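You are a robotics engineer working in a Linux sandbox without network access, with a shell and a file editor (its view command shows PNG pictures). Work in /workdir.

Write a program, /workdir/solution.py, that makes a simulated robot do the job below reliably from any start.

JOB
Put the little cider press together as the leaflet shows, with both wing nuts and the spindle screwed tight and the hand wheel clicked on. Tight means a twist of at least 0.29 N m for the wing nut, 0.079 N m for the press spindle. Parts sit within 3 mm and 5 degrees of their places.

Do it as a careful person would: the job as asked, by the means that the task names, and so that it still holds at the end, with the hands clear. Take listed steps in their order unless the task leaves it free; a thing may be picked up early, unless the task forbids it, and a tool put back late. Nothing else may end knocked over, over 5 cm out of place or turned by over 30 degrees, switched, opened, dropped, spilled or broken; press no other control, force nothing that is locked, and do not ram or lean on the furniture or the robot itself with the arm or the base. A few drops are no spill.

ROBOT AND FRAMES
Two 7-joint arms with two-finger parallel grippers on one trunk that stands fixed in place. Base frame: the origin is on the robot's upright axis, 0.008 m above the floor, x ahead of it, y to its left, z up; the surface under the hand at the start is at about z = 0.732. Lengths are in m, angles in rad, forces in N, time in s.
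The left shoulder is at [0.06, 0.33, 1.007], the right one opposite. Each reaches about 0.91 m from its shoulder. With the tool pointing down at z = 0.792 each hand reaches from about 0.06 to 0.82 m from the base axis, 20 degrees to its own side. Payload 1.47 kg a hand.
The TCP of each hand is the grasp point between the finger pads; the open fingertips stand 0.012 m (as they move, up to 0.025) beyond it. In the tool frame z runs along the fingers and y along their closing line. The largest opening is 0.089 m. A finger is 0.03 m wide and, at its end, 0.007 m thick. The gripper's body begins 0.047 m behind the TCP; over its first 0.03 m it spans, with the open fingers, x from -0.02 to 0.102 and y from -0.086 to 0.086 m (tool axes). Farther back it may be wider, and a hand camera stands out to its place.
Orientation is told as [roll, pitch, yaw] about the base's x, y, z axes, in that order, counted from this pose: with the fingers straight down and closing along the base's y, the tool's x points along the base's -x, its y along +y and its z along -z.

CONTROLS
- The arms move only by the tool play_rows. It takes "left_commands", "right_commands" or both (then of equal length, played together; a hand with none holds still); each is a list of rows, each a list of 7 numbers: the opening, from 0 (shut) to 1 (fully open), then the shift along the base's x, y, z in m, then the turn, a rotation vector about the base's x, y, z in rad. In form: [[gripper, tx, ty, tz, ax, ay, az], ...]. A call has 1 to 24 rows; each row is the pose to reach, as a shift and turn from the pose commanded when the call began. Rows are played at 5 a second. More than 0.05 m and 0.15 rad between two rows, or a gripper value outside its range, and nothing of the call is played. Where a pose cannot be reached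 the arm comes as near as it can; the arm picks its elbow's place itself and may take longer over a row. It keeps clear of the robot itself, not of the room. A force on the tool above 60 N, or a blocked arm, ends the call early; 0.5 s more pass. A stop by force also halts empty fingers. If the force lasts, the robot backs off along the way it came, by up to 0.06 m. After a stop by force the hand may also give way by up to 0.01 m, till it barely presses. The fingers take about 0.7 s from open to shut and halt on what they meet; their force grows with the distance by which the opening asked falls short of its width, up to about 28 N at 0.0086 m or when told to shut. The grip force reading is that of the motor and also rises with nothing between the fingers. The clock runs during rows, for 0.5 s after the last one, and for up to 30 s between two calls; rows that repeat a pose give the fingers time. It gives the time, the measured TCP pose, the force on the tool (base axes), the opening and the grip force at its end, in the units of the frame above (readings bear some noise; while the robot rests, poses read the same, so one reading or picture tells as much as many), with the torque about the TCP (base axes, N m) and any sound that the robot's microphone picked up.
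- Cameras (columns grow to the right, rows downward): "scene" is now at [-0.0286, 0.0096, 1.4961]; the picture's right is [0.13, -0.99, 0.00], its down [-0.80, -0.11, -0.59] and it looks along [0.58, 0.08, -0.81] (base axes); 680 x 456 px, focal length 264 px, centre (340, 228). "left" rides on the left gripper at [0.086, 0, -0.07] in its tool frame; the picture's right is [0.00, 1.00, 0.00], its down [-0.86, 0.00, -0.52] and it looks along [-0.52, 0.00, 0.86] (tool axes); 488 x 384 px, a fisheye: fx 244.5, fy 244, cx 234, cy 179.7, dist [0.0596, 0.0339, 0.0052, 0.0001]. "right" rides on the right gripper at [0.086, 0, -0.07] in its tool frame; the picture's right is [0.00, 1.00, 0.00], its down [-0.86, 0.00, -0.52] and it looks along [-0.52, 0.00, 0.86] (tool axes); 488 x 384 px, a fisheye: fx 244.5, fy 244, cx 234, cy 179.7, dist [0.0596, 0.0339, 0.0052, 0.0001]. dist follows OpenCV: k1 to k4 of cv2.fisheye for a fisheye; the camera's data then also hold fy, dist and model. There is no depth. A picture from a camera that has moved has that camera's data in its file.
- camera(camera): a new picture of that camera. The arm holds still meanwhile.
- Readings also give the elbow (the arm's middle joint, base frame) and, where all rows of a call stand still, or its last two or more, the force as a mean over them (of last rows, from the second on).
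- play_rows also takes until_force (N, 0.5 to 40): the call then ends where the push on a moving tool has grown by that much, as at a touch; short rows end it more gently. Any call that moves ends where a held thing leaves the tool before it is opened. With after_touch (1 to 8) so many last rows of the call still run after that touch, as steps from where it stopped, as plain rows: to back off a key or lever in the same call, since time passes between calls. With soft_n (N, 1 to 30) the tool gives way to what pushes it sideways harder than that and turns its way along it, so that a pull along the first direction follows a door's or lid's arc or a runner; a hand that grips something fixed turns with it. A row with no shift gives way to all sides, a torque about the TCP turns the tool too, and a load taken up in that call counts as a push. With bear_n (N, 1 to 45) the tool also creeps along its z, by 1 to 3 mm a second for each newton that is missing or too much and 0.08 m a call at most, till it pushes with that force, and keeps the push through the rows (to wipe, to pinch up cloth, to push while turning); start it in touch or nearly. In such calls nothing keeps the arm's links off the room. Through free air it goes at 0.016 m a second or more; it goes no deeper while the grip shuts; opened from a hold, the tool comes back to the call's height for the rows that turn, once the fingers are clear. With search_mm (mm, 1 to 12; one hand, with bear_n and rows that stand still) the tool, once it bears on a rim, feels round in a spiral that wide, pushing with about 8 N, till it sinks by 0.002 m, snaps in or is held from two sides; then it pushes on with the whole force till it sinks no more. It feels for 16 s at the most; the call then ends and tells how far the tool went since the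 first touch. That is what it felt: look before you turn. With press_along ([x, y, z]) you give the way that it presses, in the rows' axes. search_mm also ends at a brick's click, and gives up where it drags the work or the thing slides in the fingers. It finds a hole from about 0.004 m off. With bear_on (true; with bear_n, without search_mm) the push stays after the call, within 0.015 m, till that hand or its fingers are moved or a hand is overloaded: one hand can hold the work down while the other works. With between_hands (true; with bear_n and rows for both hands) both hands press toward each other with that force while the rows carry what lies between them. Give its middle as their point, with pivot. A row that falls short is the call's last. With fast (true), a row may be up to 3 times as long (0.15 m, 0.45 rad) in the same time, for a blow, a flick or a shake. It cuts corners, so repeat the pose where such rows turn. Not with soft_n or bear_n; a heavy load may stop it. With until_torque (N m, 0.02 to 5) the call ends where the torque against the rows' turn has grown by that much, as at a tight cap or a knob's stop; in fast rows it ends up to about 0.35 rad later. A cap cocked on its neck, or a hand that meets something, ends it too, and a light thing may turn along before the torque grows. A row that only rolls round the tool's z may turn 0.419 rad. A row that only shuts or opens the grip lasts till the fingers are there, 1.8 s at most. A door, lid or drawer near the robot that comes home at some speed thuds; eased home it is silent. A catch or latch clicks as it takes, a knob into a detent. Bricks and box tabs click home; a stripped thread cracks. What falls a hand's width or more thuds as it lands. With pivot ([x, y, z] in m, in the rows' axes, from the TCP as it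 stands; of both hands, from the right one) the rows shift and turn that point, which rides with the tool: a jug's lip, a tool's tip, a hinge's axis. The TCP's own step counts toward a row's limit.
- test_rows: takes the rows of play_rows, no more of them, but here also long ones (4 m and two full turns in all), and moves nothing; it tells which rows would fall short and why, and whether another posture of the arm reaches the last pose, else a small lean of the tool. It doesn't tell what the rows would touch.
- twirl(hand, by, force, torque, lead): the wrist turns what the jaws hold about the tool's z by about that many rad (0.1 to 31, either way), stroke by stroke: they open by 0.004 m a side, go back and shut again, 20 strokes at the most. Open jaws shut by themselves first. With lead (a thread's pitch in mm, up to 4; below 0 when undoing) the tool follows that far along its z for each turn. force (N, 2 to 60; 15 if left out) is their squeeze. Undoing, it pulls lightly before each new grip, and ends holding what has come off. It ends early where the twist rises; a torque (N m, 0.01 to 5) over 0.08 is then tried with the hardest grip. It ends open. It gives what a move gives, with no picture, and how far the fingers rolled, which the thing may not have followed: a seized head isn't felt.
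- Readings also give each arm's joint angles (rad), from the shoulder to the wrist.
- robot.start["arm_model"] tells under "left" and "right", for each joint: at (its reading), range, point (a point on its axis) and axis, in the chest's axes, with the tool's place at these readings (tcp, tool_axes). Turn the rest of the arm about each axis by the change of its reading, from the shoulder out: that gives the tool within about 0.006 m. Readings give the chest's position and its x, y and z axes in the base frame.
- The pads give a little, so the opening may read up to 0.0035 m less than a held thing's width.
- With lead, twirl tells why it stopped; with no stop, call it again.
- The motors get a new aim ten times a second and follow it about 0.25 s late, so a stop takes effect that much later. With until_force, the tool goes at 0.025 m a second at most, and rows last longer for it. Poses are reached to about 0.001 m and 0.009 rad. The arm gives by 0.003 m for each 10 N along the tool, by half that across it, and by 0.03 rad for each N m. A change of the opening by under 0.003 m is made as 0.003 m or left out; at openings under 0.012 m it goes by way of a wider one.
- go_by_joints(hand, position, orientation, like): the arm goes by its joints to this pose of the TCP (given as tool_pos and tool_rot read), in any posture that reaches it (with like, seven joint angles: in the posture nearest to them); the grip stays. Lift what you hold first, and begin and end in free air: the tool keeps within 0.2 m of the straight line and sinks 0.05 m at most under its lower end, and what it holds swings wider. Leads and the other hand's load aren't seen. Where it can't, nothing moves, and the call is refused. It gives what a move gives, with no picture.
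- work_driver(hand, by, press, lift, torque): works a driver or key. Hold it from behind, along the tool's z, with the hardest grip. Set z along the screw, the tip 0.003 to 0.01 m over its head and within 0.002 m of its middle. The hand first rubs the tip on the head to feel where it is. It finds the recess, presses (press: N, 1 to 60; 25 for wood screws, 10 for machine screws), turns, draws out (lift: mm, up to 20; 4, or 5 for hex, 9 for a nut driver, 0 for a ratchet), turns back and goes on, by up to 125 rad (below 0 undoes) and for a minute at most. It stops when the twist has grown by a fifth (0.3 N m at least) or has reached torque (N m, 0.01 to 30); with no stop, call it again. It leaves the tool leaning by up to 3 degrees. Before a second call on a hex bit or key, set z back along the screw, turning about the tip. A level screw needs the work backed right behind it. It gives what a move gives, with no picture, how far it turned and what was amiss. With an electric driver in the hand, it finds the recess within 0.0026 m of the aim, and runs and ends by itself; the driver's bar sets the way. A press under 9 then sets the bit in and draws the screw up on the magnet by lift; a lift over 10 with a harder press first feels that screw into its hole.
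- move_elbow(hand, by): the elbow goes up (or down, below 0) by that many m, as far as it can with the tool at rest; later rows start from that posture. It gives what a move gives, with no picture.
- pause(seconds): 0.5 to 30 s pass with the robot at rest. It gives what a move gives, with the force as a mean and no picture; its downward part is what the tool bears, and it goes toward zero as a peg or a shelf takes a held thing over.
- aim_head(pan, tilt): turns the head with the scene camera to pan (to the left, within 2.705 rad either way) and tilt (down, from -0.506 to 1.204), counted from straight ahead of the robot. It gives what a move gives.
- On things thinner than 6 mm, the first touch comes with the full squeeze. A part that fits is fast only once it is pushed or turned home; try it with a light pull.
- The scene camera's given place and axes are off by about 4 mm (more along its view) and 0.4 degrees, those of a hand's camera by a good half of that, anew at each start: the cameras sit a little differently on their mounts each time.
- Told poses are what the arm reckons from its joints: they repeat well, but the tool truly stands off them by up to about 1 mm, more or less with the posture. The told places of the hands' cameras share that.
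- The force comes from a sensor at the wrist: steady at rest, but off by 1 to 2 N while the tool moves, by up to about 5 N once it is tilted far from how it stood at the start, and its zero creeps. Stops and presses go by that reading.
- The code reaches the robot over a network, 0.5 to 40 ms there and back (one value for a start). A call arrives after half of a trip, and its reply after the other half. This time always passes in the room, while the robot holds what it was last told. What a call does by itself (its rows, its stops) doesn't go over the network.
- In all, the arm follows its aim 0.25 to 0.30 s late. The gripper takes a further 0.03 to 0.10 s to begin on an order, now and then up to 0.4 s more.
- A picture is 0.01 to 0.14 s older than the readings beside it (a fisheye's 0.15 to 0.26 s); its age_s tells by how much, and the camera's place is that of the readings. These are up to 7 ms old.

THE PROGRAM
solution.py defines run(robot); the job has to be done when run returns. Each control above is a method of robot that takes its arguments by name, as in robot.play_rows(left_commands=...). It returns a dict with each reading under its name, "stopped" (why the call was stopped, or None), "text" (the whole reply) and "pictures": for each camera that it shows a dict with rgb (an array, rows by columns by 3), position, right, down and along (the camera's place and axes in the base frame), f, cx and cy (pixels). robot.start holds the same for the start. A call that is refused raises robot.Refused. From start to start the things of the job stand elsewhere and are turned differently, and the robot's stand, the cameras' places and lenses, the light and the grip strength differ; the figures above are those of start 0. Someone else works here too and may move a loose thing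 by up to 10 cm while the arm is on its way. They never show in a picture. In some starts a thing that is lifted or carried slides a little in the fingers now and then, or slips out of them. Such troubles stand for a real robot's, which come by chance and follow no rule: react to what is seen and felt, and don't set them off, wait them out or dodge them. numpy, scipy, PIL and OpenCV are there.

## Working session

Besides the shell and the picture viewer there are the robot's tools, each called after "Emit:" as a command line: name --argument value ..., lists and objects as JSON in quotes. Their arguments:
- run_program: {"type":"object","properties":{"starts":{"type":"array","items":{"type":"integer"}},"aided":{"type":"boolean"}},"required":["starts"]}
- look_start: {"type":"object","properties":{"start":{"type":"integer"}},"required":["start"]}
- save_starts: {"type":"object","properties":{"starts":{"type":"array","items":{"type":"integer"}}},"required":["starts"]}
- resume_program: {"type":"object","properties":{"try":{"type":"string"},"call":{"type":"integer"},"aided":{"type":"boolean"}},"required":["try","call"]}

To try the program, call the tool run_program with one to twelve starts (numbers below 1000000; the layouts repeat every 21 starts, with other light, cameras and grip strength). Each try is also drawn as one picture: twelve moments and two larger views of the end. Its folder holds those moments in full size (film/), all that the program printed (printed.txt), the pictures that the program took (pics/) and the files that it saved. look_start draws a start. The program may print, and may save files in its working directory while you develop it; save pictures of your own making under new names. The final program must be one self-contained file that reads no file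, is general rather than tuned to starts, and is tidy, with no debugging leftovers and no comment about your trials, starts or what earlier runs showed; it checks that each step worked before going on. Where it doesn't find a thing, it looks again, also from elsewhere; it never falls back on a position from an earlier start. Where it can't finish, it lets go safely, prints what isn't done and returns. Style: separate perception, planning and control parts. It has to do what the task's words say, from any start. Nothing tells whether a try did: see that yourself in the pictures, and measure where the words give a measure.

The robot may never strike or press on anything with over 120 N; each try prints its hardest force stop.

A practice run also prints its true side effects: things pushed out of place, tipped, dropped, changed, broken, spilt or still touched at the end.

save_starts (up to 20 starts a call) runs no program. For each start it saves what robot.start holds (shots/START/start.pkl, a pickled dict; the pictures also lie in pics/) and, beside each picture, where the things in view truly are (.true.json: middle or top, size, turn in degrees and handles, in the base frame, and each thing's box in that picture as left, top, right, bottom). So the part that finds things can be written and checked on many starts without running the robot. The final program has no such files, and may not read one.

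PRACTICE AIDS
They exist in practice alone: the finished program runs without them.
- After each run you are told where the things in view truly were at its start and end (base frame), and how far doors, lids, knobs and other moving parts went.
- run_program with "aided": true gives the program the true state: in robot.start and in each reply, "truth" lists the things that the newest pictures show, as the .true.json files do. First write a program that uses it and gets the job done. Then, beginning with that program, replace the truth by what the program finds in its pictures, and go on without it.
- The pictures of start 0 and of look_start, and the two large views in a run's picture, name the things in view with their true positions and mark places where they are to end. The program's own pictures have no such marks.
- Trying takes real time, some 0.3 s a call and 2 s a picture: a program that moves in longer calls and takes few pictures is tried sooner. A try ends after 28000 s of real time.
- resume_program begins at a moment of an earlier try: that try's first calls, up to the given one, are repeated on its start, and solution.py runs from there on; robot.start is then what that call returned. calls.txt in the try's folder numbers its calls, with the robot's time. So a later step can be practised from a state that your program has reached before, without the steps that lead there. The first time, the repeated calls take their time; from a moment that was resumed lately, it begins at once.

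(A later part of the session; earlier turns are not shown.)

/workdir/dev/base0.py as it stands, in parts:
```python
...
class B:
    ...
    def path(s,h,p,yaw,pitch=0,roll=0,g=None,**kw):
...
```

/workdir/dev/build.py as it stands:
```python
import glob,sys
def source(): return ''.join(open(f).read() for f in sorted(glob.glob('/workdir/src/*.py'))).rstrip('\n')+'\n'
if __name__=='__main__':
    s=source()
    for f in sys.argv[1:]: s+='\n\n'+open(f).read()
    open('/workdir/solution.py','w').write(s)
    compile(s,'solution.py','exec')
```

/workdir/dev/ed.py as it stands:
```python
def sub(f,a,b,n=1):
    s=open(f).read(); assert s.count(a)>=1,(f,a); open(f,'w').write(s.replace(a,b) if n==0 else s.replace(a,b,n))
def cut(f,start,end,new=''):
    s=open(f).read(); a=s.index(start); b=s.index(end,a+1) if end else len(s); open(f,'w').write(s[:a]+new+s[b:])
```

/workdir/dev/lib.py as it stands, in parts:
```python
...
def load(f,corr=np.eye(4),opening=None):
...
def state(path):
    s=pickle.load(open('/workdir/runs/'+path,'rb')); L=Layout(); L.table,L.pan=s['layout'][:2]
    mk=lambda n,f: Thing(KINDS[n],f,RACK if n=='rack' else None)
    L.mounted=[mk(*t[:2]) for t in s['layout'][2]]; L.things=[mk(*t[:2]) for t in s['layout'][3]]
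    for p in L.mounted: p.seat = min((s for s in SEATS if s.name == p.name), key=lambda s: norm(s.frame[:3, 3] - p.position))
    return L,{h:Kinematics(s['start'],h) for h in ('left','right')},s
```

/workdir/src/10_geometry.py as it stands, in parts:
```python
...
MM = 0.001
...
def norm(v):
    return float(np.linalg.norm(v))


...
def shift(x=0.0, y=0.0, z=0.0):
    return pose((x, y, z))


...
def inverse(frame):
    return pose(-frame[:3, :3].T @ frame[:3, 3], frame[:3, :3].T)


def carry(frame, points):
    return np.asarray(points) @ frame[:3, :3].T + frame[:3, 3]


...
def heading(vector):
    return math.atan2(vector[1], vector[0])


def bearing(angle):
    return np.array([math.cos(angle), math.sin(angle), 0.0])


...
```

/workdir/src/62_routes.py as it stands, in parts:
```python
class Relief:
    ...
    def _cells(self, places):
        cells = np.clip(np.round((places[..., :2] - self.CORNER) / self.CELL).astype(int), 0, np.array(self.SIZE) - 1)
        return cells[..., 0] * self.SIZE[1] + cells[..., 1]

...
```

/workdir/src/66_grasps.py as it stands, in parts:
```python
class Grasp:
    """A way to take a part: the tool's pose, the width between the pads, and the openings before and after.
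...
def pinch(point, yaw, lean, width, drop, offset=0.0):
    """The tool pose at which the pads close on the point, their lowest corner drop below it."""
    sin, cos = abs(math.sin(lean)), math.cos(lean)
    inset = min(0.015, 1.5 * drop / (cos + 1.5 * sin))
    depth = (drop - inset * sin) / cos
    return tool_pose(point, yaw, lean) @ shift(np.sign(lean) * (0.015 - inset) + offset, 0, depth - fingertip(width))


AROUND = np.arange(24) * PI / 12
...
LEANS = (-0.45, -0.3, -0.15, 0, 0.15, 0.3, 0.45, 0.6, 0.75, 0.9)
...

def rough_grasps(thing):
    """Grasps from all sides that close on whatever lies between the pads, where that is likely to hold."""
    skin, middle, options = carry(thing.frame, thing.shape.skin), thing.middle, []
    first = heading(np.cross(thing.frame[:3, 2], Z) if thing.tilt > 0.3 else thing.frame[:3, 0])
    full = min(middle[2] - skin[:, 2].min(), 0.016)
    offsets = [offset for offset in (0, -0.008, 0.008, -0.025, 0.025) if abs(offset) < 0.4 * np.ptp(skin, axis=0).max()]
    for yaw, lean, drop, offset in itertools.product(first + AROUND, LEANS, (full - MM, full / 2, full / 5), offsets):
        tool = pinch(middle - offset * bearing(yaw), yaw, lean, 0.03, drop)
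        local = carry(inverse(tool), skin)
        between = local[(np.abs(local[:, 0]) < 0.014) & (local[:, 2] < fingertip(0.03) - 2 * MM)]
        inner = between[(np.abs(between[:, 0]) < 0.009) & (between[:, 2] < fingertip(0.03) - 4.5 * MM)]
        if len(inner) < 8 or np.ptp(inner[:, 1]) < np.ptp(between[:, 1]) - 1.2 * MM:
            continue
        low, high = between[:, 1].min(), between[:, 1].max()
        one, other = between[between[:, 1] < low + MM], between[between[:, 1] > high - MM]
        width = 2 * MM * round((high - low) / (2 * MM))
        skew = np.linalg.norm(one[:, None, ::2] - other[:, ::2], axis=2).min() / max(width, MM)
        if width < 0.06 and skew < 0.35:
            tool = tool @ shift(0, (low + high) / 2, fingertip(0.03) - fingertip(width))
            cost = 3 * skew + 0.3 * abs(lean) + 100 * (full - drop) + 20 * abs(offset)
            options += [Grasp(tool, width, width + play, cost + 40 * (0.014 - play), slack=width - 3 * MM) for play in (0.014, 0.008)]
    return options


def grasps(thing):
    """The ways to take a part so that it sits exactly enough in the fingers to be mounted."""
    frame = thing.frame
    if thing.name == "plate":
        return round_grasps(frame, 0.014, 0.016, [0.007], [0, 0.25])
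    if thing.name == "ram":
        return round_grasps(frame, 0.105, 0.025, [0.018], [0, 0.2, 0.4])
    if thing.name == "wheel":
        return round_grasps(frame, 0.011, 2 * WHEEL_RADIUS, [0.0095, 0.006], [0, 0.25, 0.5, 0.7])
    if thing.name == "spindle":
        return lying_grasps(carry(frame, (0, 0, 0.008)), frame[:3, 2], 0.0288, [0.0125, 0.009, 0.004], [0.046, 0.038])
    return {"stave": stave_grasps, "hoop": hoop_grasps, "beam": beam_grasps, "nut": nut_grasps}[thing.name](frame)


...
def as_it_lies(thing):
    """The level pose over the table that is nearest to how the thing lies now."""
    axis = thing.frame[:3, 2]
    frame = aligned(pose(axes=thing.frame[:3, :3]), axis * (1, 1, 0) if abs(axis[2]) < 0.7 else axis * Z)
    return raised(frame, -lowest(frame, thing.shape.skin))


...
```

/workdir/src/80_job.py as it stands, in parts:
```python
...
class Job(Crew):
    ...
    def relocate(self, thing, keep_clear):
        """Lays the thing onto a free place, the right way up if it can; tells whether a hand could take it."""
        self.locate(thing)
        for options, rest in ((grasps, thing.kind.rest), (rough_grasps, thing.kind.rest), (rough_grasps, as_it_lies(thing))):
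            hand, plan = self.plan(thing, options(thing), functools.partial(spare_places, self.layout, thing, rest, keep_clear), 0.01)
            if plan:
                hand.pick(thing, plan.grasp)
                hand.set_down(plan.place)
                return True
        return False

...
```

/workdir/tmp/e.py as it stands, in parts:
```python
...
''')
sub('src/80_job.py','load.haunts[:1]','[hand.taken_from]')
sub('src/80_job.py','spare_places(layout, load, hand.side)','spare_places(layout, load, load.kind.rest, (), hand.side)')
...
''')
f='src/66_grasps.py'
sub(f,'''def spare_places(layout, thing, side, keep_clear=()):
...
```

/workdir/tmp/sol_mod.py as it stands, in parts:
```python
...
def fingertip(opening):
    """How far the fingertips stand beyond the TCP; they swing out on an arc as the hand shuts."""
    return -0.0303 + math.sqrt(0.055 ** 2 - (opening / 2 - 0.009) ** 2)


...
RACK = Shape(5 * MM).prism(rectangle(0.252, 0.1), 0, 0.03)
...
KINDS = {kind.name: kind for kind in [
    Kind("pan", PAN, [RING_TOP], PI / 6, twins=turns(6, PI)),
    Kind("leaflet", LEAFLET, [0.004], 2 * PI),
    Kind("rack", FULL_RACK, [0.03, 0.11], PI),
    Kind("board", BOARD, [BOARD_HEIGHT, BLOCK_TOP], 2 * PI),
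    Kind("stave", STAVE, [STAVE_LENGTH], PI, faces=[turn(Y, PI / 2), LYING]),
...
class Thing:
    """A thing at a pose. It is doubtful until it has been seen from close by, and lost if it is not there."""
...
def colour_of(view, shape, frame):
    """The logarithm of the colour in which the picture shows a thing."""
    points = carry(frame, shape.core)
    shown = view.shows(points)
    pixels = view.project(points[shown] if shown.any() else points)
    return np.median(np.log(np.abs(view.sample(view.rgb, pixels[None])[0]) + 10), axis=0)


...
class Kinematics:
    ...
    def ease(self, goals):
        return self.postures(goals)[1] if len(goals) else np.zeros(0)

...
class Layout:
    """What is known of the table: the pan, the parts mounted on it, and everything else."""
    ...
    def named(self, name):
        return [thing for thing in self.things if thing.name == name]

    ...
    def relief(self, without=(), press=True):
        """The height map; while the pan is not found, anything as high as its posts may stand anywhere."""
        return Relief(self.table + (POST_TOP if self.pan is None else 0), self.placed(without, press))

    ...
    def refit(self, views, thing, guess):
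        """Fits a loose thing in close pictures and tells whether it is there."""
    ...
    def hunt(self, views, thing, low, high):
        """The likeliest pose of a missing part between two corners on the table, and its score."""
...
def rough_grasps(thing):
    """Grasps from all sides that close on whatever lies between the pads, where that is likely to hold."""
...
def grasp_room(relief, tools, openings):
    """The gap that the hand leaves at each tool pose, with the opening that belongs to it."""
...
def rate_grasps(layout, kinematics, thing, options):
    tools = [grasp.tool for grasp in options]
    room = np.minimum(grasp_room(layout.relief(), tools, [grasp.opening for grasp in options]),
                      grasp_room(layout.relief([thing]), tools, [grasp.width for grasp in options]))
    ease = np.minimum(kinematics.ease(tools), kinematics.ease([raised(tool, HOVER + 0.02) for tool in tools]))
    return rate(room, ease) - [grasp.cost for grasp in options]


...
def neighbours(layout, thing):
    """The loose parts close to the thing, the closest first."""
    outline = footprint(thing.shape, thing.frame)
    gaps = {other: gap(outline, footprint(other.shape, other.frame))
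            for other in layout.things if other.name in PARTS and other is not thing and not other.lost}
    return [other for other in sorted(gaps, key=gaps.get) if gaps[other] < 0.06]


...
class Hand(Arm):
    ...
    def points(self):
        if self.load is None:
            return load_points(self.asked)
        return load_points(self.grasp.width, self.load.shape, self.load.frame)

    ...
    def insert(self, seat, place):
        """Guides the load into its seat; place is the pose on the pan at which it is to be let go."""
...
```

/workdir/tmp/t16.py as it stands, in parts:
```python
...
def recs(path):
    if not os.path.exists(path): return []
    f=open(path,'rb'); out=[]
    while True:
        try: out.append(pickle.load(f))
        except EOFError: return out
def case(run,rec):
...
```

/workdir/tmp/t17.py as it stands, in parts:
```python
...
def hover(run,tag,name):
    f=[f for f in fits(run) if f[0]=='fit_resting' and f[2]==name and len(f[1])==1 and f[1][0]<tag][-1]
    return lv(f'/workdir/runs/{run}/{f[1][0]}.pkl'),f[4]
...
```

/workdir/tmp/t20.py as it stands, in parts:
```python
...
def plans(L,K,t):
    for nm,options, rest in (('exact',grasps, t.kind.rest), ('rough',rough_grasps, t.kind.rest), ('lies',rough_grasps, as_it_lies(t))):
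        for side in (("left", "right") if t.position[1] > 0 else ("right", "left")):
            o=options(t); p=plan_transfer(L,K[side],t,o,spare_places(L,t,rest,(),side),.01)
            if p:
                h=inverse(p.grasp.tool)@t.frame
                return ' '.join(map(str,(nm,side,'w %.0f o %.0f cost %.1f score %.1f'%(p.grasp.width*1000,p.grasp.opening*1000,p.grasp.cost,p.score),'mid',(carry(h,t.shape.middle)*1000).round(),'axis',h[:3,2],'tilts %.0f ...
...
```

```bash
cd /workdir && cat tmp/t17.py | head -30; cat dev/lib.py; cat > tmp/t21.py <<'EOF'
import sys; sys.path.insert(0,'/workdir/tmp'); sys.path.insert(0,'/workdir/dev')
from t20 import *
cases=[]
for run in sorted(glob.glob('/workdir/runs/034_*')):
    run=run.split('/')[-1]; K=state(sorted(glob.glob(f'/workdir/runs/{run}/state*.pk'))[1][14:])[1]
    for rec in recs(f'/workdir/runs/{run}/finds.pk'):
        L,t,vs,c,T=case(run,rec); hv,fr=hover(run,rec[0][0],t.name); t.colour=colour_of(hv,t.shape,fr)
        if len(vs)>4: continue
        f,s=L.hunt(vs,t,c,c+.36); ok=L.refit(vs,t,f)
        cases.append((run,rec[0][0],[L.table,L.pan,[(p.name,p.frame) for p in L.mounted],[(p.name,p.frame) for p in L.things if p is not t]],t.name,t.frame))
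pickle.dump(cases,open('/workdir/tmp/dropcases.pk','wb'))
EOF
python3 dev/build.py >/dev/null; time python3 tmp/t21.py
```

```text
import sys; sys.path.insert(0,'/workdir/tmp'); sys.path.insert(0,'/workdir/dev')
from t16 import *
def core(shape):
    rng=np.random.default_rng(0); sizes=np.array([np.sort(np.ptp(h,axis=0))[1:].prod() for h in shape.hulls])
    hs=[shape.hulls[i] for i in rng.choice(len(sizes),24,p=sizes/sizes.sum())]
    return np.array([rng.dirichlet(np.full(len(h),2/len(h)))@h*.8+.2*h.mean(0) for h in hs])
def hover(run,tag,name):
    f=[f for f in fits(run) if f[0]=='fit_resting' and f[2]==name and len(f[1])==1 and f[1][0]<tag][-1]
    return lv(f'/workdir/runs/{run}/{f[1][0]}.pkl'),f[4]
def colour(v,shape,frame):
    P=carry(frame,core(shape)); P=P[v.shows(P)]
    return np.median(np.log(v.sample(v.rgb,v.project(P)[None])[0]+10),0)
if __name__=='__main__':
  ims=[]
  for run in sys.argv[1:]:
    run=run.split('/')[-1]
    for rec in recs(f'/workdir/runs/{run}/finds.pk')[:1]:
        L,t,vs,c,T=case(run,rec); hv,fr=hover(run,rec[0][0],t.name); col=colour(hv,t.shape,fr); print(run,col)
        v=vs[0]; m=np.log(cv2.GaussianBlur(v.rgb,(0,0),1)+10)-col; ch=m-m.mean(2,keepdims=True)
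        like=np.exp(-(ch**2).sum(2)/(2*.1**2)-m.mean(2)**2/(2*.5**2))
        ims+=[cv2.resize(np.hstack([v.d['rgb'][...,::-1],np.dstack([(like*255).astype(np.uint8)]*3)]),None,fx=.7,fy=.7)]
  tile(ims,2,'/workdir/tmp/a.png')
import sys,pickle,glob,os,json,time; sys.path.insert(0,'/workdir/dev')
import build
open('/workdir/tmp/sol_mod.py','w').write(build.source()); sys.path.insert(0,'/workdir/tmp')
from sol_mod import *
from rect import tile
np.set_printoptions(precision=2,suppress=True,linewidth=170)
def rpy_pose(p,r): return pose(p,Rotation.from_euler('xyz',r).as_matrix()@np.diag([-1.,1,-1]))
NOM=pose((0.086,0,-0.07),np.array([[0,1,0],[-.8566,0,-.516],[-.516,0,.8566]]).T)
def load(f,corr=np.eye(4),opening=None):
    d=pickle.load(open(f,'rb')); r=d.get('read',{}); tool=None; op=None; h=None
    if d.get('model')=='fisheye':
        if 'left_tool_pos' in r:
            h='left' if norm(d['position']-np.array(r['left_tool_pos']))<.13 and abs(norm(d['position']-np.array(r['left_tool_pos']))-.111)<abs(norm(d['position']-np.array(r['right_tool_pos']))-.111) else 'right'
            tool=rpy_pose(r[h+'_tool_pos'],r[h+'_tool_rot']); op=r[h+'_grip_width']
        else:
            tool=View(d).frame@inverse(NOM); op=0.0888
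    v=View(d,corr,tool,op if opening is None else opening); v.d=d; v.hand=h; return v
def draw(v,shape,frame,sc=3,pad=12,gam=.65,box=None,extra=()):
    P=shape.seen_from(carry(inverse(frame),v.eye)); ok=~shape.hides(P,carry(inverse(frame),v.eye)); W=carry(frame,P); ok&=v.shows(W)
    uv=v.project(W[ok])
    H,Wd=v.rgb.shape[:2]
    if box is None: box=[int(max(0,uv[:,0].min()-pad)),int(max(0,uv[:,1].min()-pad)),int(min(Wd,uv[:,0].max()+pad)),int(min(H,uv[:,1].max()+pad))] if len(uv) else [0,0,Wd,H]
    im=(255*(v.d['rgb'][box[1]:box[3],box[0]:box[2],::-1]/255.)**gam).astype(np.uint8)
    if sc>20: sc=sc/max(im.shape[:2])
    im=cv2.resize(im,None,fx=sc,fy=sc,interpolation=cv2.INTER_CUBIC)
    for p in (uv-box[:2]+.5)*sc-.5: cv2.circle(im,(int(round(p[0]*8)),int(round(p[1]*8))),7,(0,255,0),-1,cv2.LINE_AA,3)
    return im
def bundle(views,model,x0,sig,reaches=(6,4,3,2,2,1.5,1.5),hand=True):
    """model(x)-> (shape, [frame per view], [camera correction per view]); same sample count for all x"""
    x=np.array(x0,float); sig=np.array(sig,float); free=np.nonzero(sig>0)[0]
    def pts(x):
        sh,fr,co=model(x); out=[]
        for i,(v,f,c) in enumerate(zip(views,fr,co)):
            s=sh[i] if isinstance(sh,list) else sh
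            cf=v.frame@c; e=carry(inverse(f),cf[:3,3]); P=s.seen_from(e); out.append((s,f,cf,e,P,v.project(carry(f,P),cf)))
        return out
    for reach in reaches:
        base=pts(x); obs=[]
        for v,(s,f,cf,e,P,uv) in zip(views,base):
            old=v.frame; v.frame=cf; W=carry(f,P); ok=~s.hides(P,e)
            t=v.tool
            if not hand: v.tool=None
            ok&=v.shows(W); v.tool=t
            obs.append((ok,*v.edges_near(W[ok],s.tangents[ok]@f[:3,:3].T,reach)) if ok.any() else (ok,np.zeros((0,2)),np.zeros((0,2)),np.zeros(0))); v.frame=old
        def res(b): return np.concatenate([np.sum((o[1]-bb[5][o[0]])*o[2],1) for o,bb in zip(obs,b)])
        r=res(base); w=np.concatenate([o[3] for o in obs]); J=np.zeros((len(r),len(free)))
        for k,j in enumerate(free):
            y=x.copy(); y[j]+=1e-5; J[:,k]=(r-res(pts(y)))/1e-5
        d=np.zeros(len(free))
        for it in range(6):
            e=r-J@d; ww=w/(1+(e/max(.4,reach/5))**2)*.5
            H=J.T@(J*ww[:,None])+np.diag(1/sig[free]**2); d=np.linalg.solve(H,J.T@(ww*r)-(x-x0)[free]/sig[free]**2)
        x[free]+=d
    e=r-J@d; sd=np.zeros(len(x)); sd[free]=np.sqrt(np.diag(np.linalg.inv(H)))
    return x,sd,(np.mean(w*(abs(e)<1)),np.sqrt(np.average(np.minimum(e*e,1),weights=w)))
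def tw(x): return nudged(np.eye(4),np.asarray(x))
def truth(v,name): return [t for t in v.d['truth'] if t['name']==name]
def true_pan(v):
    t=truth(v,'press pan')[0]; a=np.radians(t['yaw']); return flat(np.array([*t['centre'][:2],t['foot_top_z'][0]])+0.0115*bearing(a+PI/2),a)

def mount_fix(vs):
    m=np.mean([inverse(u.tool)@u.frame for u in vs],0); m=pose(m[:3,3],Rotation.from_matrix(m[:3,:3]).as_matrix())
    for v in vs: v.tool=v.frame@inverse(m)
_C={}
def corr(st,hn):
    f='/workdir/tmp/corr.pkl'
    if not _C and os.path.exists(f): _C.update(pickle.load(open(f,'rb')))
    if (st,hn) not in _C:
        vs=[load(f'/workdir/runs/007_start{st}/{hn}{n}.pkl') for n in range(6)]; mount_fix(vs)
        _C[st,hn]=calibrate(vs[2:],true_pan(vs[0]))[0]; pickle.dump(_C,open(f,'wb'))
    return _C[st,hn]
def sv(st,n): return load(f'/workdir/runs/007_start{st}/{n}.pkl',corr(st,n[0]) if n!='scene' else np.eye(4))
def rays(v,uv):
    from cam import Cam
    c=Cam(v.d); c.p=v.eye; c.R=v.frame[:3,:3]; return c
def lv(f):
    d=pickle.load(open(f,'rb')); v=View(d['picture'],d['correction'],d['tool'],d['opening']); v.d=d['picture']; return v
def true_rack(v):
    s=truth(v,'oak stave'); P=np.array([t['centre'] for t in s]); assert len(P)==12
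    c=P.mean(0); u=np.linalg.svd(P[:,:2]-c[:2])[2][0]; return flat([c[0],c[1],c[2]-.06],heading(u))
def state(path):
    s=pickle.load(open('/workdir/runs/'+path,'rb')); L=Layout(); L.table,L.pan=s['layout'][:2]
    mk=lambda n,f: Thing(KINDS[n],f,RACK if n=='rack' else None)
    L.mounted=[mk(*t[:2]) for t in s['layout'][2]]; L.things=[mk(*t[:2]) for t in s['layout'][3]]
    for p in L.mounted: p.seat = min((s for s in SEATS if s.name == p.name), key=lambda s: norm(s.frame[:3, 3] - p.position))
    return L,{h:Kinematics(s['start'],h) for h in ('left','right')},s
real	0m36.096s
user	0m59.619s
sys	0m1.929s
```

```bash
cd /workdir && cat src/62_routes.py src/60_kinematics.py; sed -n 60,141p src/30_models.py
```

```text
class Relief:
    """A height map of the things on the table, to keep the hand and its load clear of them."""

    CELL, CORNER, SIZE = 1.5 * MM, np.array([0.1, -0.8]), (660, 1140)
    MARGINS = np.array([0, 1.5, 3, 4.5, 7.5, 12, 18]) * MM

    def __init__(self, table, placed):
        self.table = table
        heights = np.full(self.SIZE, table, np.float32)
        hulls = [carry(frame, hull) for shape, frame in placed for hull in shape.hulls]
        for hull in sorted(hulls, key=lambda points: points[:, 2].max()):
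            cells = np.round((hull[:, :2] - self.CORNER) / self.CELL * 16).astype(np.int32)
            cv2.fillConvexPoly(heights, cv2.convexHull(cells[:, ::-1].copy()), float(hull[:, 2].max()), shift=4)
        kernels = itertools.cycle(cv2.getStructuringElement(kind, (3, 3)) for kind in (cv2.MORPH_RECT, cv2.MORPH_CROSS))
        layers = [heights]
        for steps in np.round(np.diff(self.MARGINS) / self.CELL).astype(int):
            for _ in range(steps):
                heights = cv2.dilate(heights, next(kernels))
            layers.append(heights)
        self.layers = np.array(layers).reshape(len(layers), -1)

    def _cells(self, places):
        cells = np.clip(np.round((places[..., :2] - self.CORNER) / self.CELL).astype(int), 0, np.array(self.SIZE) - 1)
        return cells[..., 0] * self.SIZE[1] + cells[..., 1]

    def heights(self, places):
        return self.layers[0, self._cells(places)]

    def room(self, poses, points, headroom=0.5 * MM):
        """For each pose the sideways gap between its points and all they don't clear; negative on a hit."""
        poses = np.asarray(poses, np.float32)
        places = points.astype(np.float32) @ poses[:, :3, :3].transpose(0, 2, 1) + poses[:, None, :3, 3]
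        cells, heights = self._cells(places), places[..., 2] - headroom
        which, point = np.nonzero(heights < self.layers[-1][cells])
        passed = np.full(len(poses), len(self.MARGINS))
        np.minimum.at(passed, which, np.sum(heights[which, point] >= self.layers[:, cells[which, point]], axis=0))
        return np.concatenate([[-1.0], self.MARGINS])[passed]


@functools.lru_cache(maxsize=64)
def hand_points(opening):
    """Points all over the hand, in the tool frame; they lie closest on the fingers."""
    points = []
    for index, (low, high) in enumerate(hand_boxes(opening)):
        spacing = 6 * MM if index < 8 else 11 * MM if low[2] > -0.2 else 25 * MM
        axes = [np.linspace(a, b, math.ceil((b - a) / spacing) + 1) for a, b in zip(low, high)]
        grid = np.stack(np.meshgrid(*axes), -1).reshape(-1, 3)
        points.append(grid[np.sum((grid == low) | (grid == high), axis=1) >= 2 - (grid[:, 2] == high[2])])
    return np.vstack(points)


def straight(start, end, step=0.04, angle=0.13):
    """Poses along the straight way from start to end, without the start itself."""
    twist = difference(start, end)
    count = max(1, math.ceil(max(norm(twist[:3]) / step, norm(twist[3:]) / angle)))
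    return [nudged(start, twist * (i + 1) / count) for i in range(count)]


def tilt_and_yaw(frame):
    """Splits a tool's orientation into a level turn vector and the yaw that it has when hanging straight."""
    upright = aligned(frame, -Z)
    return difference(upright, frame)[3:], heading(-upright[:3, 0])


def sweep(start, end, spin):
    """Poses from start to end, without the start, on which the tool yaws by the given angle."""
    (tilt, yaw), (last_tilt, _) = tilt_and_yaw(start), tilt_and_yaw(end)
    way = end[:3, 3] - start[:3, 3]
    count = max(1, math.ceil(max(norm(way) / 0.035, math.hypot(spin, norm(last_tilt - tilt)) / 0.125)))
    return [nudged(tool_pose(start[:3, 3], yaw + spin * t), np.concatenate([way * t, tilt + (last_tilt - tilt) * t]))
            for t in np.arange(1, count + 1) / count]


def halved(path):
    """The poses with one more halfway between each two."""
    return [frame for start, end in zip(path, path[1:]) for frame in (nudged(start, difference(start, end) / 2), end)]


def above(frame, other):
    """Tells whether two poses differ only in their height."""
    return np.abs(raised(frame, other[2, 3] - frame[2, 3]) - other).max() < 1e-4


def lowest(frame, points):
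    return float((points @ frame[2, :3]).min() + frame[2, 3])


CRUISE = 0.13


def plan_route(kinematics, relief, start, roll, goal, points):
    """A way up, across and down from start to goal, on which the points keep clear of everything.

    Where the arm can, it crosses higher than any loose thing stands.
    """
    spin = wrap(tilt_and_yaw(goal)[1] - tilt_and_yaw(start)[1])
    level = max(start[2, 3], goal[2, 3])
    cruise = relief.table + CRUISE + max(frame[2, 3] - lowest(frame, points) for frame in (start, goal))
    heights = [None, *np.arange(level, 1.25, 0.02)]
    lofty = heights if cruise < level else np.arange(cruise, 1.25, 0.02)
    for margin, headroom, choice in ((17 * MM, 18 * MM, lofty), (17 * MM, 18 * MM, heights), (4 * MM, 8 * MM, heights)):
        for height, angle in itertools.product(choice, (spin, spin - math.copysign(2 * PI, spin))):
            first, last = (frame if height is None else raised(frame, height - frame[2, 3]) for frame in (start, goal))
            across = [first] + sweep(first, last, angle)
            if relief.room(across, points, headroom).min() < margin:
                continue
            corners = [start] + kinematics.within_reach(straight(start, first) + across + straight(last, goal)[:-1]) + [goal]
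            path = [frame for a, b in zip(corners, corners[1:]) for frame in straight(a, b, 0.045, 0.14)]
            aside = [frame for frame in halved(path) if not (above(frame, start) or above(frame, goal))]
            if (kinematics.follows([start] + path, roll)
                    and (not aside or relief.room(aside, points, headroom).min() >= margin)):
                return path
    raise Shortfall("no free way leads there")


# ======================================================================================
# Planning
# ======================================================================================

class Kinematics:
    """Foresees the joint angles of one arm, taking its elbow to stay above the line from shoulder to wrist."""

    def __init__(self, start, side):
        model = start["arm_model"][side]
        chest = pose(start["chest position"], np.array(start["chest axes"]).T)
        self.reference = np.array(model["at"])
        self.limits = np.array(model["range"])
        self.points = carry(chest, model["point"])
        self.axes = unit(np.array(model["axis"]) @ chest[:3, :3].T)
        self.tool = rigid(chest @ pose(model["tcp"], np.array(model["tool_axes"]).T))
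        self.shoulder = self.points[0]
        self.roll_sense = np.sign(self.axes[6] @ self.tool[:3, 2])
        self.twists = np.zeros((7, 4, 4))
        self.twists[:, :3, :3] = np.cross(np.eye(3), self.axes[:, None])
        self.twists[:, :3, 3] = np.cross(self.points, self.axes)

    def _forward(self, angles):
        """Tool poses and joint axes (points and directions) for a list of postures."""
        turned = (angles - self.reference).T[..., None, None]
        links = np.eye(4) + np.sin(turned) * self.twists[:, None] + (1 - np.cos(turned)) * (self.twists @ self.twists)[:, None]
        frames = np.array(list(itertools.accumulate(links, np.matmul)))
        points = np.einsum("jnab,jb->nja", frames[..., :3, :3], self.points) + frames[..., :3, 3].transpose(1, 0, 2)
        return frames[-1] @ self.tool, points, np.einsum("jnab,jb->nja", frames[..., :3, :3], self.axes)

    def postures(self, goals):
        """Joint angles for a list of tool poses, and by how many rad each stays clear of a limit or a stretch."""
        goals = np.asarray(goals)
        wrists = goals[:, :3, 3] - 0.24 * goals[:, :3, 2] - self.shoulder
        angles = np.tile([0.0, 0.1, 0.0, 1.7, 0.0, 1.2, 0.0], (len(goals), 1))
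        angles[:, 0] = np.arctan2(wrists[:, 1], wrists[:, 0]) * np.sign(self.axes[0, 2])
        frames, _, axes = self._forward(angles)
        angles[:, 6] = np.arctan2(np.sum(np.cross(frames[:, :3, 0], goals[:, :3, 0]) * axes[:, 6], 1),
                                  np.sum(frames[:, :3, 0] * goals[:, :3, 0], 1))
        joints = [0, 1, 3, 4, 5, 6]
        for _ in range(16):
            frames, points, axes = self._forward(angles)
            turns = Rotation.from_matrix(goals[:, :3, :3] @ frames[:, :3, :3].transpose(0, 2, 1)).as_rotvec()
            errors = np.hstack([goals[:, :3, 3] - frames[:, :3, 3], 0.3 * turns])
            if np.abs(errors).max() < 1e-4:
                break
            effects = np.concatenate([np.cross(axes, frames[:, None, :3, 3] - points), 0.3 * axes], 2)[:, joints]
            step = np.linalg.solve(effects @ effects.transpose(0, 2, 1) + 1e-4 * np.eye(6),
                                   effects @ errors[..., None])[..., 0]
            angles[:, joints] += step * np.minimum(1, 0.5 / np.maximum(np.abs(step).max(1, keepdims=True), 1e-9))
            angles[:, 3] = np.maximum(angles[:, 3], 0.45)
        angles[:, 6] = wrap(angles[:, 6])
        ease = np.min([(angles - self.limits[:, 0]).min(1) - 0.15, (self.limits[:, 1] - angles).min(1) - 0.15,
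                       angles[:, 3] - 0.58, angles[:, 5] - 0.22, 2.1 - np.abs(angles[:, 4])], axis=0)
        return angles, np.where(np.abs(errors).max(1) < 1e-3, ease, -1.0)

    def ease(self, goals):
        return self.postures(goals)[1] if len(goals) else np.zeros(0)

    def follows(self, path, roll):
        """Tells whether the arm, its last joint now at roll, can run through the poses within its limits."""
        angles, ease = self.postures(path)
        rolls = np.unwrap(angles[:, 6])
        rolls += 2 * PI * round((roll - rolls[0]) / (2 * PI))
        easy = ease > np.clip(ease[0] - 0.02, -0.14, 0)
        begins = np.argmax(easy)
        return bool(begins < 10 and easy[begins:].all() and abs(rolls[-1]) < PI
                    and np.abs(np.diff(angles[begins:, :6], axis=0)).max(initial=0) < 0.8)

    def within_reach(self, path):
        """The poses, each drawn level toward or away from the shoulder as far as the arm needs it."""
        path = np.array(path)
        wrists = (path[:, :3, 3] - 0.24 * path[:, :3, 2] - self.shoulder) * (1, 1, 0)
        inward = unit(wrists) * np.sign(0.45 - np.linalg.norm(wrists, axis=1, keepdims=True))
        hard = np.arange(len(path))
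        for step in (0.005, 0.01, 0.015, 0.02, 0.03, 0.04, 0.06):
            hard = hard[self.ease(path[hard]) <= 0]
            path[hard, :3, 3] += inward[hard] * step
        return list(path)


def pan_shape():
    shape, segment = Shape(7 * MM), Shape(4 * MM)
    segment.loop(rectangle(0.0099, 0.0261), 0.0154)
    for x in (-0.01, 0.01):
        segment.line((x, -0.013, 0.0154), (x, 0.013, 0.0154))
    for slot in SLOTS:
        shape.join(segment, slot)
    shape.circle(PAN_RADIUS, 0.0447).circle(0.1203, 0.0447)
    shape.spacing = 4 * MM
    for x in (-POST_OFFSET, POST_OFFSET):
        shape.cylinder(0.0079, 0.06, SHOULDER, x, foot=False).solid(polygon(0.012, 8) + (x, 0), PAN_FLOOR, 0.06)
        shape.cylinder(0.004, SHOULDER + 0.002, POST_TOP - 0.004, x, foot=False, top=False)
        shape.bulk(polygon(0.004, 8) + (x, 0), SHOULDER, POST_TOP)
    shape.bulk(polygon(PAN_RADIUS, 24), 0, PAN_FLOOR).bulk(rectangle(0.012, 2 * SPOUT_REACH), 0, PAN_FLOOR)
    return shape.ring(0.056, 0.076, 0, RING_TOP).ring(0.12, PAN_RADIUS, 0, RING_TOP)


def nut_shape():
    """Origin in the middle of the underside, z along the thread, x through both wings."""
    wing = np.array([(8.7, 2.4), (17.0, 3.7), (23.2, 14.3), (22.2, 23.1), (13.8, 23.2), (8.3, 13.9)]) * MM
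    shape = Shape(1.6 * MM).cylinder(0.009, 0, NUT_HUB)
    for angle in (0, PI):
        shape.join(Shape(1.6 * MM).prism(wing, -0.002, 0.002), turn(Z, angle) @ turn(X, PI / 2))
    return shape


def spindle_shape():
    """Origin under the collar, z toward the peg that takes the wheel."""
    shape = Shape(1.6 * MM).cylinder(COLLAR_RADIUS, 0, COLLAR_HEIGHT)
    shape.cylinder(0.0044, COLLAR_HEIGHT, PEG_TOP, foot=False)
    return shape.cylinder(0.0047, -THREAD_LENGTH, 0, top=False)


def beam_shape():
    shape = Shape(4 * MM).prism(rectangle(0.24, BEAM_WIDTH), 0, BEAM_HEIGHT)
    shape.spacing = 2 * MM
    shape.circle(0.0063, BEAM_HEIGHT)
    return shape.circle(0.0048, BEAM_HEIGHT, -POST_OFFSET).circle(0.0048, BEAM_HEIGHT, POST_OFFSET)


def board_shape():
    """The wooden board with the block in which the spindle can stand; origin under the block's hole."""
    shape = Shape(5 * MM).prism(rectangle(0.15, 0.12, -0.045, -0.030), 0, BOARD_HEIGHT, foot=False)
    shape.spacing = 3 * MM
    return shape.prism(rectangle(0.05, 0.05), BOARD_HEIGHT, BLOCK_TOP).circle(0.0063, BLOCK_TOP)


def leaflet_shape():
    """The leaflet on its stand; origin under the middle of its lower edge, x toward its back."""
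    half, depth, low, high = 0.2105, 0.151, 0.004, 0.266
    corners = [(0, -half, low), (0, half, low), (depth, half, high), (depth, -half, high)]
    shape = Shape(8 * MM)
    for start, end in zip(corners, corners[1:] + corners[:1]):
        shape.line(start, end)
    for share in np.arange(30) / 30:
        shape.bulk(rectangle(0.3, 2 * half, 0.15 + share * depth), 0, low + (share + 1 / 30) * (high - low))
    return shape


STAVE_THICKNESS, STAVE_WIDTH, STAVE_LENGTH = 0.010, 0.026, 0.100
HOOP_RADIUS, HOOP_INSIDE, HOOP_HEIGHT = 0.0765, 0.062, 0.020
DISC_RADIUS, PLATE_HEIGHT, RAM_HEIGHT = 0.0536, 0.020, 0.118
BEAM_WIDTH, BEAM_HEIGHT = 0.030, 0.017
NUT_HUB, NUT_SPAN = 0.0124, 0.0464
COLLAR_RADIUS, COLLAR_HEIGHT, PEG_TOP, THREAD_LENGTH = 0.0143, 0.016, 0.030, 0.031
WHEEL_RADIUS, WHEEL_HEIGHT, WHEEL_HUB = 0.0275, 0.016, 0.0198
BOARD_HEIGHT, BLOCK_TOP = 0.0085, 0.046

PAN, NUT, SPINDLE, BEAM, BOARD = pan_shape(), nut_shape(), spindle_shape(), beam_shape(), board_shape()
LEAFLET = leaflet_shape()
RACK = Shape(5 * MM).prism(rectangle(0.252, 0.1), 0, 0.03)
POCKETS = [shift(0.042 * (column - 2.5), 0.028 * row, 0.01) for column in range(6) for row in (-1, 1)]
STAVE = Shape(3 * MM).prism(rectangle(STAVE_THICKNESS, STAVE_WIDTH), 0, STAVE_LENGTH)
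FULL_RACK = functools.reduce(lambda shape, pocket: shape.join(STAVE, pocket), POCKETS, Shape().join(RACK))
HOOP = Shape(4 * MM).tube(HOOP_INSIDE, HOOP_RADIUS, 0, HOOP_HEIGHT)
PLATE = (Shape(4 * MM).circle(DISC_RADIUS, 0.005).solid(polygon(DISC_RADIUS, 16), 0, 0.005)
         .join(Shape().cylinder(0.008, 0.005, PLATE_HEIGHT)))
RAM = (Shape(3.5 * MM).cylinder(DISC_RADIUS, 0, 0.0184).cylinder(0.0194, 0.0184, 0.0237)
       .cylinder(0.0125, 0.0237, RAM_HEIGHT, foot=False))
WHEEL = Shape().cylinder(WHEEL_RADIUS, 0, WHEEL_HEIGHT).circle(0.0215, WHEEL_HEIGHT).circle(0.012, WHEEL_HUB)
```

```bash
cd /workdir && cat > tmp/t22.py <<'EOF'
import sys; sys.path.insert(0,'/workdir/tmp'); sys.path.insert(0,'/workdir/dev')
from t20 import *
def cases():
    for run,tag,(table,pan,mounted,things),name,frame in pickle.load(open('/workdir/tmp/dropcases.pk','rb')):
        K=state(sorted(glob.glob(f'/workdir/runs/{run}/state*.pk'))[1][14:])[1]
        L=Layout(); L.table,L.pan=table,pan
        mk=lambda n,f: Thing(KINDS[n],f,RACK if n=='rack' else None)
        L.mounted=[mk(*t) for t in mounted]; L.things=[mk(*t) for t in things]; t=mk(name,frame); L.things.append(t)
        yield run+':'+tag,L,K,t
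    L,K,s=state('032_start39/state0746.pk'); yield 'nut39',L,K,L.named('nut')[0]
if __name__=='__main__':
  for n,L,K,t in cases():
    t0=time.time(); p=plans(L,K,t)
    print(n,(t.middle-L.table*Z)*1000,'x',t.frame[:3,0],'z',t.frame[:3,2],p,'%.1fs'%(time.time()-t0))
    if not p:
        o=rough_grasps(t); tools=[g.tool for g in o]
        r1=grasp_room(L.relief(), tools, [g.opening for g in o]); r2=grasp_room(L.relief([t]), tools, [g.width for g in o]); r3=grasp_room(L.relief([t]), tools, [g.opening for g in o])
        print('  n',len(o),'room',(r1>=0).sum(),(r2>=0).sum(),(r3>=0).sum(),*[(s,(K[s].ease(tools)>0).sum(),(rate_grasps(L,K[s],t,o)>-9).sum()) for s in K])
        print('  nb',[x.name for x in neighbours(L,t)])
EOF
python3 tmp/t22.py
```

```text
034_start35:v0233l [551.15 184.57  18.69] x [ 0.39 -0.91 -0.15] z [0.92 0.4  0.01] rough left w 10 o 24 cost 0.6 score 3.7 mid [ 0. -2. 13.] axis [ 0.99 -0.   -0.16] tilts 9 81 0.8s
034_start35:v0301l [605.32 204.52   7.29] x [ 0.08  0.01 -1.  ] z [0.02 1.   0.01] rough left w 26 o 40 cost 0.4 score 5.0 mid [ 9.  0. 21.] axis [ 0.95 -0.   -0.3 ] tilts 17 72 0.7s
034_start35:v0366l [454.64 174.35  13.35] x [-0.03  1.   -0.01] z [1.   0.03 0.01] lies left w 10 o 24 cost 0.6 score 4.6 mid [25.  0. 12.] axis [ 1.   -0.   -0.01] tilts 0 1 1.6s
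034_start37:v0216l [443.2  134.02  98.04] x [0.97 0.24 0.1 ] z [-0.08 -0.1   0.99] rough left w 12 o 26 cost 2.7 score 2.0 mid [ 9. -2. 37.] axis [ 0.47 -0.08 -0.88] tilts 34 29 0.6s
034_start40:v0152l [687.96 127.72  12.74] x [-0.21 -0.94 -0.25] z [-0.98  0.21  0.01] None 1.8s
  n 540 room 0 306 306 ('left', np.int64(106), np.int64(0)) ('right', np.int64(132), np.int64(0))
  nb []
034_start42:v0195l [548.57  75.05  47.48] x [-0.05 -0.12  0.99] z [0.33 0.93 0.13] rough left w 26 o 34 cost 1.3 score 3.8 mid [-12.   0.  23.] axis [1.   0.   0.02] tilts 9 91 0.5s
034_start43:v0152l [654.76 268.51  46.74] x [-0.22  0.94 -0.25] z [0.56 0.33 0.76] None 1.1s
  n 6 room 0 0 0 ('left', np.int64(6), np.int64(0)) ('right', np.int64(0), np.int64(0))
  nb ['hoop']
034_start45:v0117l [603.37 120.58   6.6 ] x [ 0.09 -0.07 -0.99] z [0.65 0.76 0.  ] lies left w 26 o 34 cost 0.9 score 3.8 mid [-16.  -1.  19.] axis [-0.99  0.   -0.15] tilts 9 9 0.9s
034_start45:v0169l [719.4  344.8  205.96] x [1. 0. 0.] z [0. 0. 1.] rough left w 26 o 40 cost 0.1 score 5.8 mid [ 0.  0. 12.] axis [ 0.15  0.   -0.99] tilts 9 9 1.1s
nut39 [ 785.88 -195.69    6.5 ] x [-1.  0. -0.] z [ 0.    0.87 -0.5 ] None 0.8s
  n 196 room 4 36 49 ('left', np.int64(0), np.int64(0)) ('right', np.int64(54), np.int64(0))
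  nb []
```

```bash
cd /workdir && grep -n "skin" -B2 -A14 src/20_shapes.py | sed -n 1,70p; grep -n "^def \|^class \|^[A-Z_, ]* =" src/10_geometry.py; grep -n "def aligned" -A12 src/10_geometry.py; grep -n "def tool_pose" -A8 src/*.py; grep -n "def fingertip" -A25 src/*.py
```

```text
19-
20-    @functools.cached_property
21:    def skin(self):
22-        """Points closely spaced along all edges of the prisms that make up the finished shape."""
23-        edges = []
24-        for low, high in (np.split(hull, 2) for hull in self.hulls):
25-            edges += zip([*low, *low, *high], [*high, *np.roll(low, 1, 0), *np.roll(high, 1, 0)])
26-        return np.vstack([np.linspace(start, end, 2 + int(norm(end - start) / (2.5 * MM))) for start, end in edges])
27-
28-    @functools.cached_property
29-    def core(self):
30-        """A few points spread through the inside of the finished shape."""
31-        dice, sizes = np.random.default_rng(0), np.array([np.sort(np.ptp(hull, axis=0))[1:].prod() for hull in self.hulls])
32-        hulls = [self.hulls[i] for i in np.searchsorted(np.cumsum(sizes), (np.arange(12) + 0.5) / 12 * sizes.sum())]
33-        return np.array([0.8 * dice.dirichlet(np.full(len(hull), 1.5 / len(hull))) @ hull + 0.2 * hull.mean(0) for hull in hulls])
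34-
35-    def _add(self, points, tangents, radius=0.0):
17:MM = 0.001
18:PI = math.pi
19:X, Y, Z = np.eye(3)
20:SAME = np.eye(4)
23:class Trouble(Exception):
27:class Shortfall(Trouble):
31:class Surprise(Trouble):
39:def norm(v):
43:def unit(v):
48:def wrap(angle, period=2 * PI):
52:def rotation(vector):
62:def rotation_vector(matrix):
66:def pose(position=(0, 0, 0), axes=None):
74:def rigid(frame):
79:def shift(x=0.0, y=0.0, z=0.0):
83:def turn(axis, angle):
87:def flat(position, yaw=0.0):
92:def inverse(frame):
96:def carry(frame, points):
100:def moved(frame, offset):
104:def raised(frame, height):
108:def nudged(frame, twist):
113:def difference(start, end):
118:def level_change(start, end):
124:def heading(vector):
128:def bearing(angle):
132:def angle_between(a, b):
136:def aligned(frame, direction):
143:def tool_pose(position, yaw=0.0, lean=0.0):
136:def aligned(frame, direction):
137-    """The pose turned about its origin the shortest way that lays its z along the direction."""
138-    axis = np.cross(frame[:3, 2], direction)
139-    axis = unit(axis) if norm(axis) > 1e-9 else frame[:3, 0]
140-    return nudged(frame, np.concatenate([np.zeros(3), axis * angle_between(frame[:3, 2], direction)]))
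141-
142-
143-def tool_pose(position, yaw=0.0, lean=0.0):
144-    """Tool pointing down; a positive lean tips its body away from the side that bears the camera."""
145-    return pose(position, rotation(Z * yaw) @ rotation(Y * lean) @ np.diag([-1.0, 1.0, -1.0]))
146-
147-
src/10_geometry.py:143:def tool_pose(position, yaw=0.0, lean=0.0):
src/10_geometry.py-144-    """Tool pointing down; a positive lean tips its body away from the side that bears the camera."""
src/10_geometry.py-145-    return pose(position, rotation(Z * yaw) @ rotation(Y * lean) @ np.diag([-1.0, 1.0, -1.0]))
src/10_geometry.py-146-
src/10_geometry.py-147-
src/30_models.py:8:def fingertip(opening):
src/30_models.py-9-    """How far the fingertips stand beyond the TCP; they swing out on an arc as the hand shuts."""
src/30_models.py-10-    return -0.0303 + math.sqrt(0.055 ** 2 - (opening / 2 - 0.009) ** 2)
src/30_models.py-11-
src/30_models.py-12-
src/30_models.py-13-def hand_boxes(opening):
src/30_models.py-14-    """Boxes (low corner, high corner) in the tool frame that cover the hand; the pads come first."""
src/30_models.py-15-    half, tip = opening / 2, fingertip(opening)
src/30_models.py-16-    knuckle = 0.056 + 0.72 * half
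src/30_models.py-17-    finger = [((-0.015, half, tip - 0.044), (0.015, half + 0.007, tip)),
src/30_models.py-18-              ((-0.009, half + 0.007, tip - 0.044), (0.009, half + 0.014, tip - 0.009)),
src/30_models.py-19-              ((-0.014, half + 0.002, tip - 0.06), (0.014, half + 0.02, tip - 0.038)),
src/30_models.py-20-              ((-0.013, half + 0.006, tip - 0.08), (0.013, knuckle, tip - 0.052))]
src/30_models.py-21-    boxes = []
src/30_models.py-22-    for (x0, y0, z0), (x1, y1, z1) in finger:
src/30_models.py-23-        boxes += [((x0, y0, z0), (x1, y1, z1)), ((x0, -y1, z0), (x1, -y0, z1))]
src/30_models.py-24-    boxes += [((-0.022, -0.05, -0.062), (0.022, 0.05, -0.046)),
src/30_models.py-25-              ((-0.029, -0.053, -0.1), (0.029, 0.053, -0.062)),
src/30_models.py-26-              ((-0.04, -0.053, -0.18), (0.04, 0.053, -0.1)),
src/30_models.py-27-              ((-0.059, -0.018, -0.152), (-0.03, 0.018, -0.098)),
src/30_models.py-28-              ((-0.05, -0.05, -0.29), (0.05, 0.05, -0.18)),
src/30_models.py-29-              ((0.03, -0.008, -0.13), (0.085, 0.008, -0.085)),
src/30_models.py-30-              ((0.072, -0.014, -0.102), (0.111, 0.014, -0.062))]
src/30_models.py-31-    return np.array(boxes)
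src/30_models.py-32-
src/30_models.py-33-
```

```bash
cd /workdir && sed -n 1,16p src/10_geometry.py && cat dev/ed.py && python3 - <<'EOF'
import sys; sys.path.insert(0,'dev')
from ed import *
sub('src/62_routes.py','''        hulls = [carry(frame, hull) for shape, frame in placed for hull in shape.hulls]
        for hull in sorted(hulls, key=lambda points: points[:, 2].max()):
            cells = np.round((hull[:, :2] - self.CORNER) / self.CELL * 16).astype(np.int32)
            cv2.fillConvexPoly(heights, cv2.convexHull(cells[:, ::-1].copy()), float(hull[:, 2].max()), shift=4)
''','''        upright, sloping = [], []
        for shape, frame in placed:
            (upright if frame[2, 2] > 0.99 else sloping).extend(carry(frame, hull) for hull in shape.hulls)
        for hull in sorted(upright, key=lambda points: points[:, 2].max()):
            cells = np.round((hull[:, :2] - self.CORNER) / self.CELL * 16).astype(np.int32)
            cv2.fillConvexPoly(heights, cv2.convexHull(cells[:, ::-1].copy()), float(hull[:, 2].max()), shift=4)
        for hull in sloping:
            np.maximum.at(heights.ravel(), *self._roof(hull))
''')
sub('src/62_routes.py','''    def heights(self, places):''','''    def _roof(self, hull):
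        """The cells under a convex body, and the height of its upper side over each."""
        faces, (low, high) = ConvexHull(hull).equations, (hull.min(0), hull.max(0))
        first = np.floor((low[:2] - self.CORNER) / self.CELL) * self.CELL + self.CORNER
        places = np.array(list(itertools.product(*(np.arange(a, b + self.CELL, self.CELL) for a, b in zip(first, high)))))
        slack = self.CELL / 2 * np.linalg.norm(faces[:, :2], axis=1) - places @ faces[:, :2].T - faces[:, 3]
        bounds, upward = slack / np.maximum(np.abs(faces[:, 2]), 1e-6), faces[:, 2] > 0
        roof, floor = bounds[:, upward].min(1), -bounds[:, ~upward].min(1)
        return self._cells(places[roof > floor]), np.minimum(roof[roof > floor], high[2])

    def heights(self, places):''')
EOF
```

```text
"""Puts the little cider press together.

Sections: geometry, models of the parts, perception, planning, control, and the job itself.
Lengths are in m and angles in rad; a pose is a 4 x 4 matrix in the robot's base frame.
"""
import contextlib
import copy
import functools
import itertools
import math

import cv2
import numpy as np
from scipy import ndimage
from scipy.spatial.transform import Rotation

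def sub(f,a,b,n=1):
    s=open(f).read(); assert s.count(a)>=1,(f,a); open(f,'w').write(s.replace(a,b) if n==0 else s.replace(a,b,n))
def cut(f,start,end,new=''):
    s=open(f).read(); a=s.index(start); b=s.index(end,a+1) if end else len(s); open(f,'w').write(s[:a]+new+s[b:])
```

```bash
cd /workdir && python3 - <<'EOF'
import sys; sys.path.insert(0,'dev')
from ed import *
sub('src/10_geometry.py','from scipy.spatial.transform','from scipy.spatial import ConvexHull\nfrom scipy.spatial.transform')
cut('src/66_grasps.py','def rough_grasps(thing):','def grasps(thing):','''def rough_grasps(thing, risk=0.35):
    """Grasps from all sides that close on whatever lies between the pads, up to a risk that it gets away.

    That risk grows where the pads don't meet the part opposite each other, or only with their rims.
    """
    skin, middle, options = carry(thing.frame, thing.shape.skin), thing.middle, []
    first = heading(np.cross(thing.frame[:3, 2], Z) if thing.tilt > 0.3 else thing.frame[:3, 0])
    full, tip = min(middle[2] - skin[:, 2].min(), 0.016), fingertip(0.03)
    offsets = [offset for offset in (0, -0.008, 0.008, -0.025, 0.025) if abs(offset) < 0.4 * np.ptp(skin, axis=0).max()]
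    for yaw, lean, drop, offset in itertools.product(first + AROUND, LEANS, (full - MM, full / 2, full / 5), offsets):
        tool = pinch(middle - offset * bearing(yaw), yaw, lean, 0.03, drop)
        local = carry(inverse(tool), skin)
        between = local[(np.abs(local[:, 0]) < 0.014) & (local[:, 2] < tip - 2 * MM)]
        inner = between[(np.abs(between[:, 0]) < 0.009) & (between[:, 2] < tip - 4.5 * MM)]
        if len(inner) < 8:
            continue
        low, high = between[:, 1].min(), between[:, 1].max()
        one, other = between[between[:, 1] < low + MM], between[between[:, 1] > high - MM]
        width = 2 * MM * round((high - low) / (2 * MM))
        skew = np.linalg.norm(one[:, None, ::2] - other[:, ::2], axis=2).min() / max(width, MM)
        doubt = max(skew, 300 * (high - low - np.ptp(inner[:, 1])))
        if width < 0.06 and doubt < risk:
            tool = tool @ shift(0, (low + high) / 2, tip - fingertip(width))
            cost = 3 * doubt + 0.3 * abs(lean) + 100 * (full - drop) + 20 * abs(offset)
            options += [Grasp(tool, width, width + play, cost + 40 * (0.014 - play), slack=width - 3 * MM)
                        for play in (0.014, 0.008)]
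    return options


''')
sub('src/80_job.py','''        for options, rest in ((grasps, thing.kind.rest), (rough_grasps, thing.kind.rest), (rough_grasps, as_it_lies(thing))):
''','''        for options, rest in ((grasps, thing.kind.rest), (rough_grasps, thing.kind.rest),
                              (functools.partial(rough_grasps, risk=2.0), as_it_lies(thing))):
''')
sub('tmp/t20.py',"('lies',rough_grasps,","('lies',functools.partial(rough_grasps, risk=2.0),")
EOF
python3 tmp/t22.py
```

```text
034_start35:v0233l [551.15 184.57  18.69] x [ 0.39 -0.91 -0.15] z [0.92 0.4  0.01] rough left w 10 o 24 cost 0.7 score 4.3 mid [ 2. -2. 16.] axis [ 0.89 -0.   -0.45] tilts 26 63 0.8s
034_start35:v0301l [605.32 204.52   7.29] x [ 0.08  0.01 -1.  ] z [0.02 1.   0.01] rough left w 26 o 40 cost 0.4 score 5.0 mid [ 9.  0. 21.] axis [ 0.95 -0.   -0.3 ] tilts 17 72 0.6s
034_start35:v0366l [454.64 174.35  13.35] x [-0.03  1.   -0.01] z [1.   0.03 0.01] lies left w 10 o 24 cost 0.6 score 4.6 mid [25.  0. 12.] axis [ 1.   -0.   -0.01] tilts 0 1 2.1s
034_start37:v0216l [443.2  134.02  98.04] x [0.97 0.24 0.1 ] z [-0.08 -0.1   0.99] rough left w 12 o 26 cost 2.8 score 1.9 mid [ 9. -2. 37.] axis [ 0.47 -0.08 -0.88] tilts 34 29 0.6s
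034_start40:v0152l [687.96 127.72  12.74] x [-0.21 -0.94 -0.25] z [-0.98  0.21  0.01] rough right w 10 o 24 cost 2.2 score 2.6 mid [ 5.  3. 26.] axis [ 0.89 -0.   -0.45] tilts 26 63 2.6s
034_start42:v0195l [548.57  75.05  47.48] x [-0.05 -0.12  0.99] z [0.33 0.93 0.13] rough left w 26 o 34 cost 1.3 score 3.8 mid [-12.   0.  23.] axis [1.   0.   0.02] tilts 9 91 0.5s
034_start43:v0152l [654.76 268.51  46.74] x [-0.22  0.94 -0.25] z [0.56 0.33 0.76] lies left w 14 o 28 cost 2.9 score 2.6 mid [25.  0. 15.] axis [ 0.74 -0.17 -0.66] tilts 9 49 1.6s
034_start45:v0117l [603.37 120.58   6.6 ] x [ 0.09 -0.07 -0.99] z [0.65 0.76 0.  ] lies left w 26 o 34 cost 0.9 score 3.8 mid [-16.  -1.  19.] axis [-0.99  0.   -0.15] tilts 9 9 1.1s
034_start45:v0169l [719.4  344.8  205.96] x [1. 0. 0.] z [0. 0. 1.] rough left w 26 o 40 cost 0.1 score 5.8 mid [ 0.  0. 12.] axis [ 0.15  0.   -0.99] tilts 9 9 1.0s
nut39 [ 785.88 -195.69    6.5 ] x [-1.  0. -0.] z [ 0.    0.87 -0.5 ] None 1.7s
  n 194 room 43 36 49 ('left', np.int64(0), np.int64(0)) ('right', np.int64(54), np.int64(1))
  nb []
```

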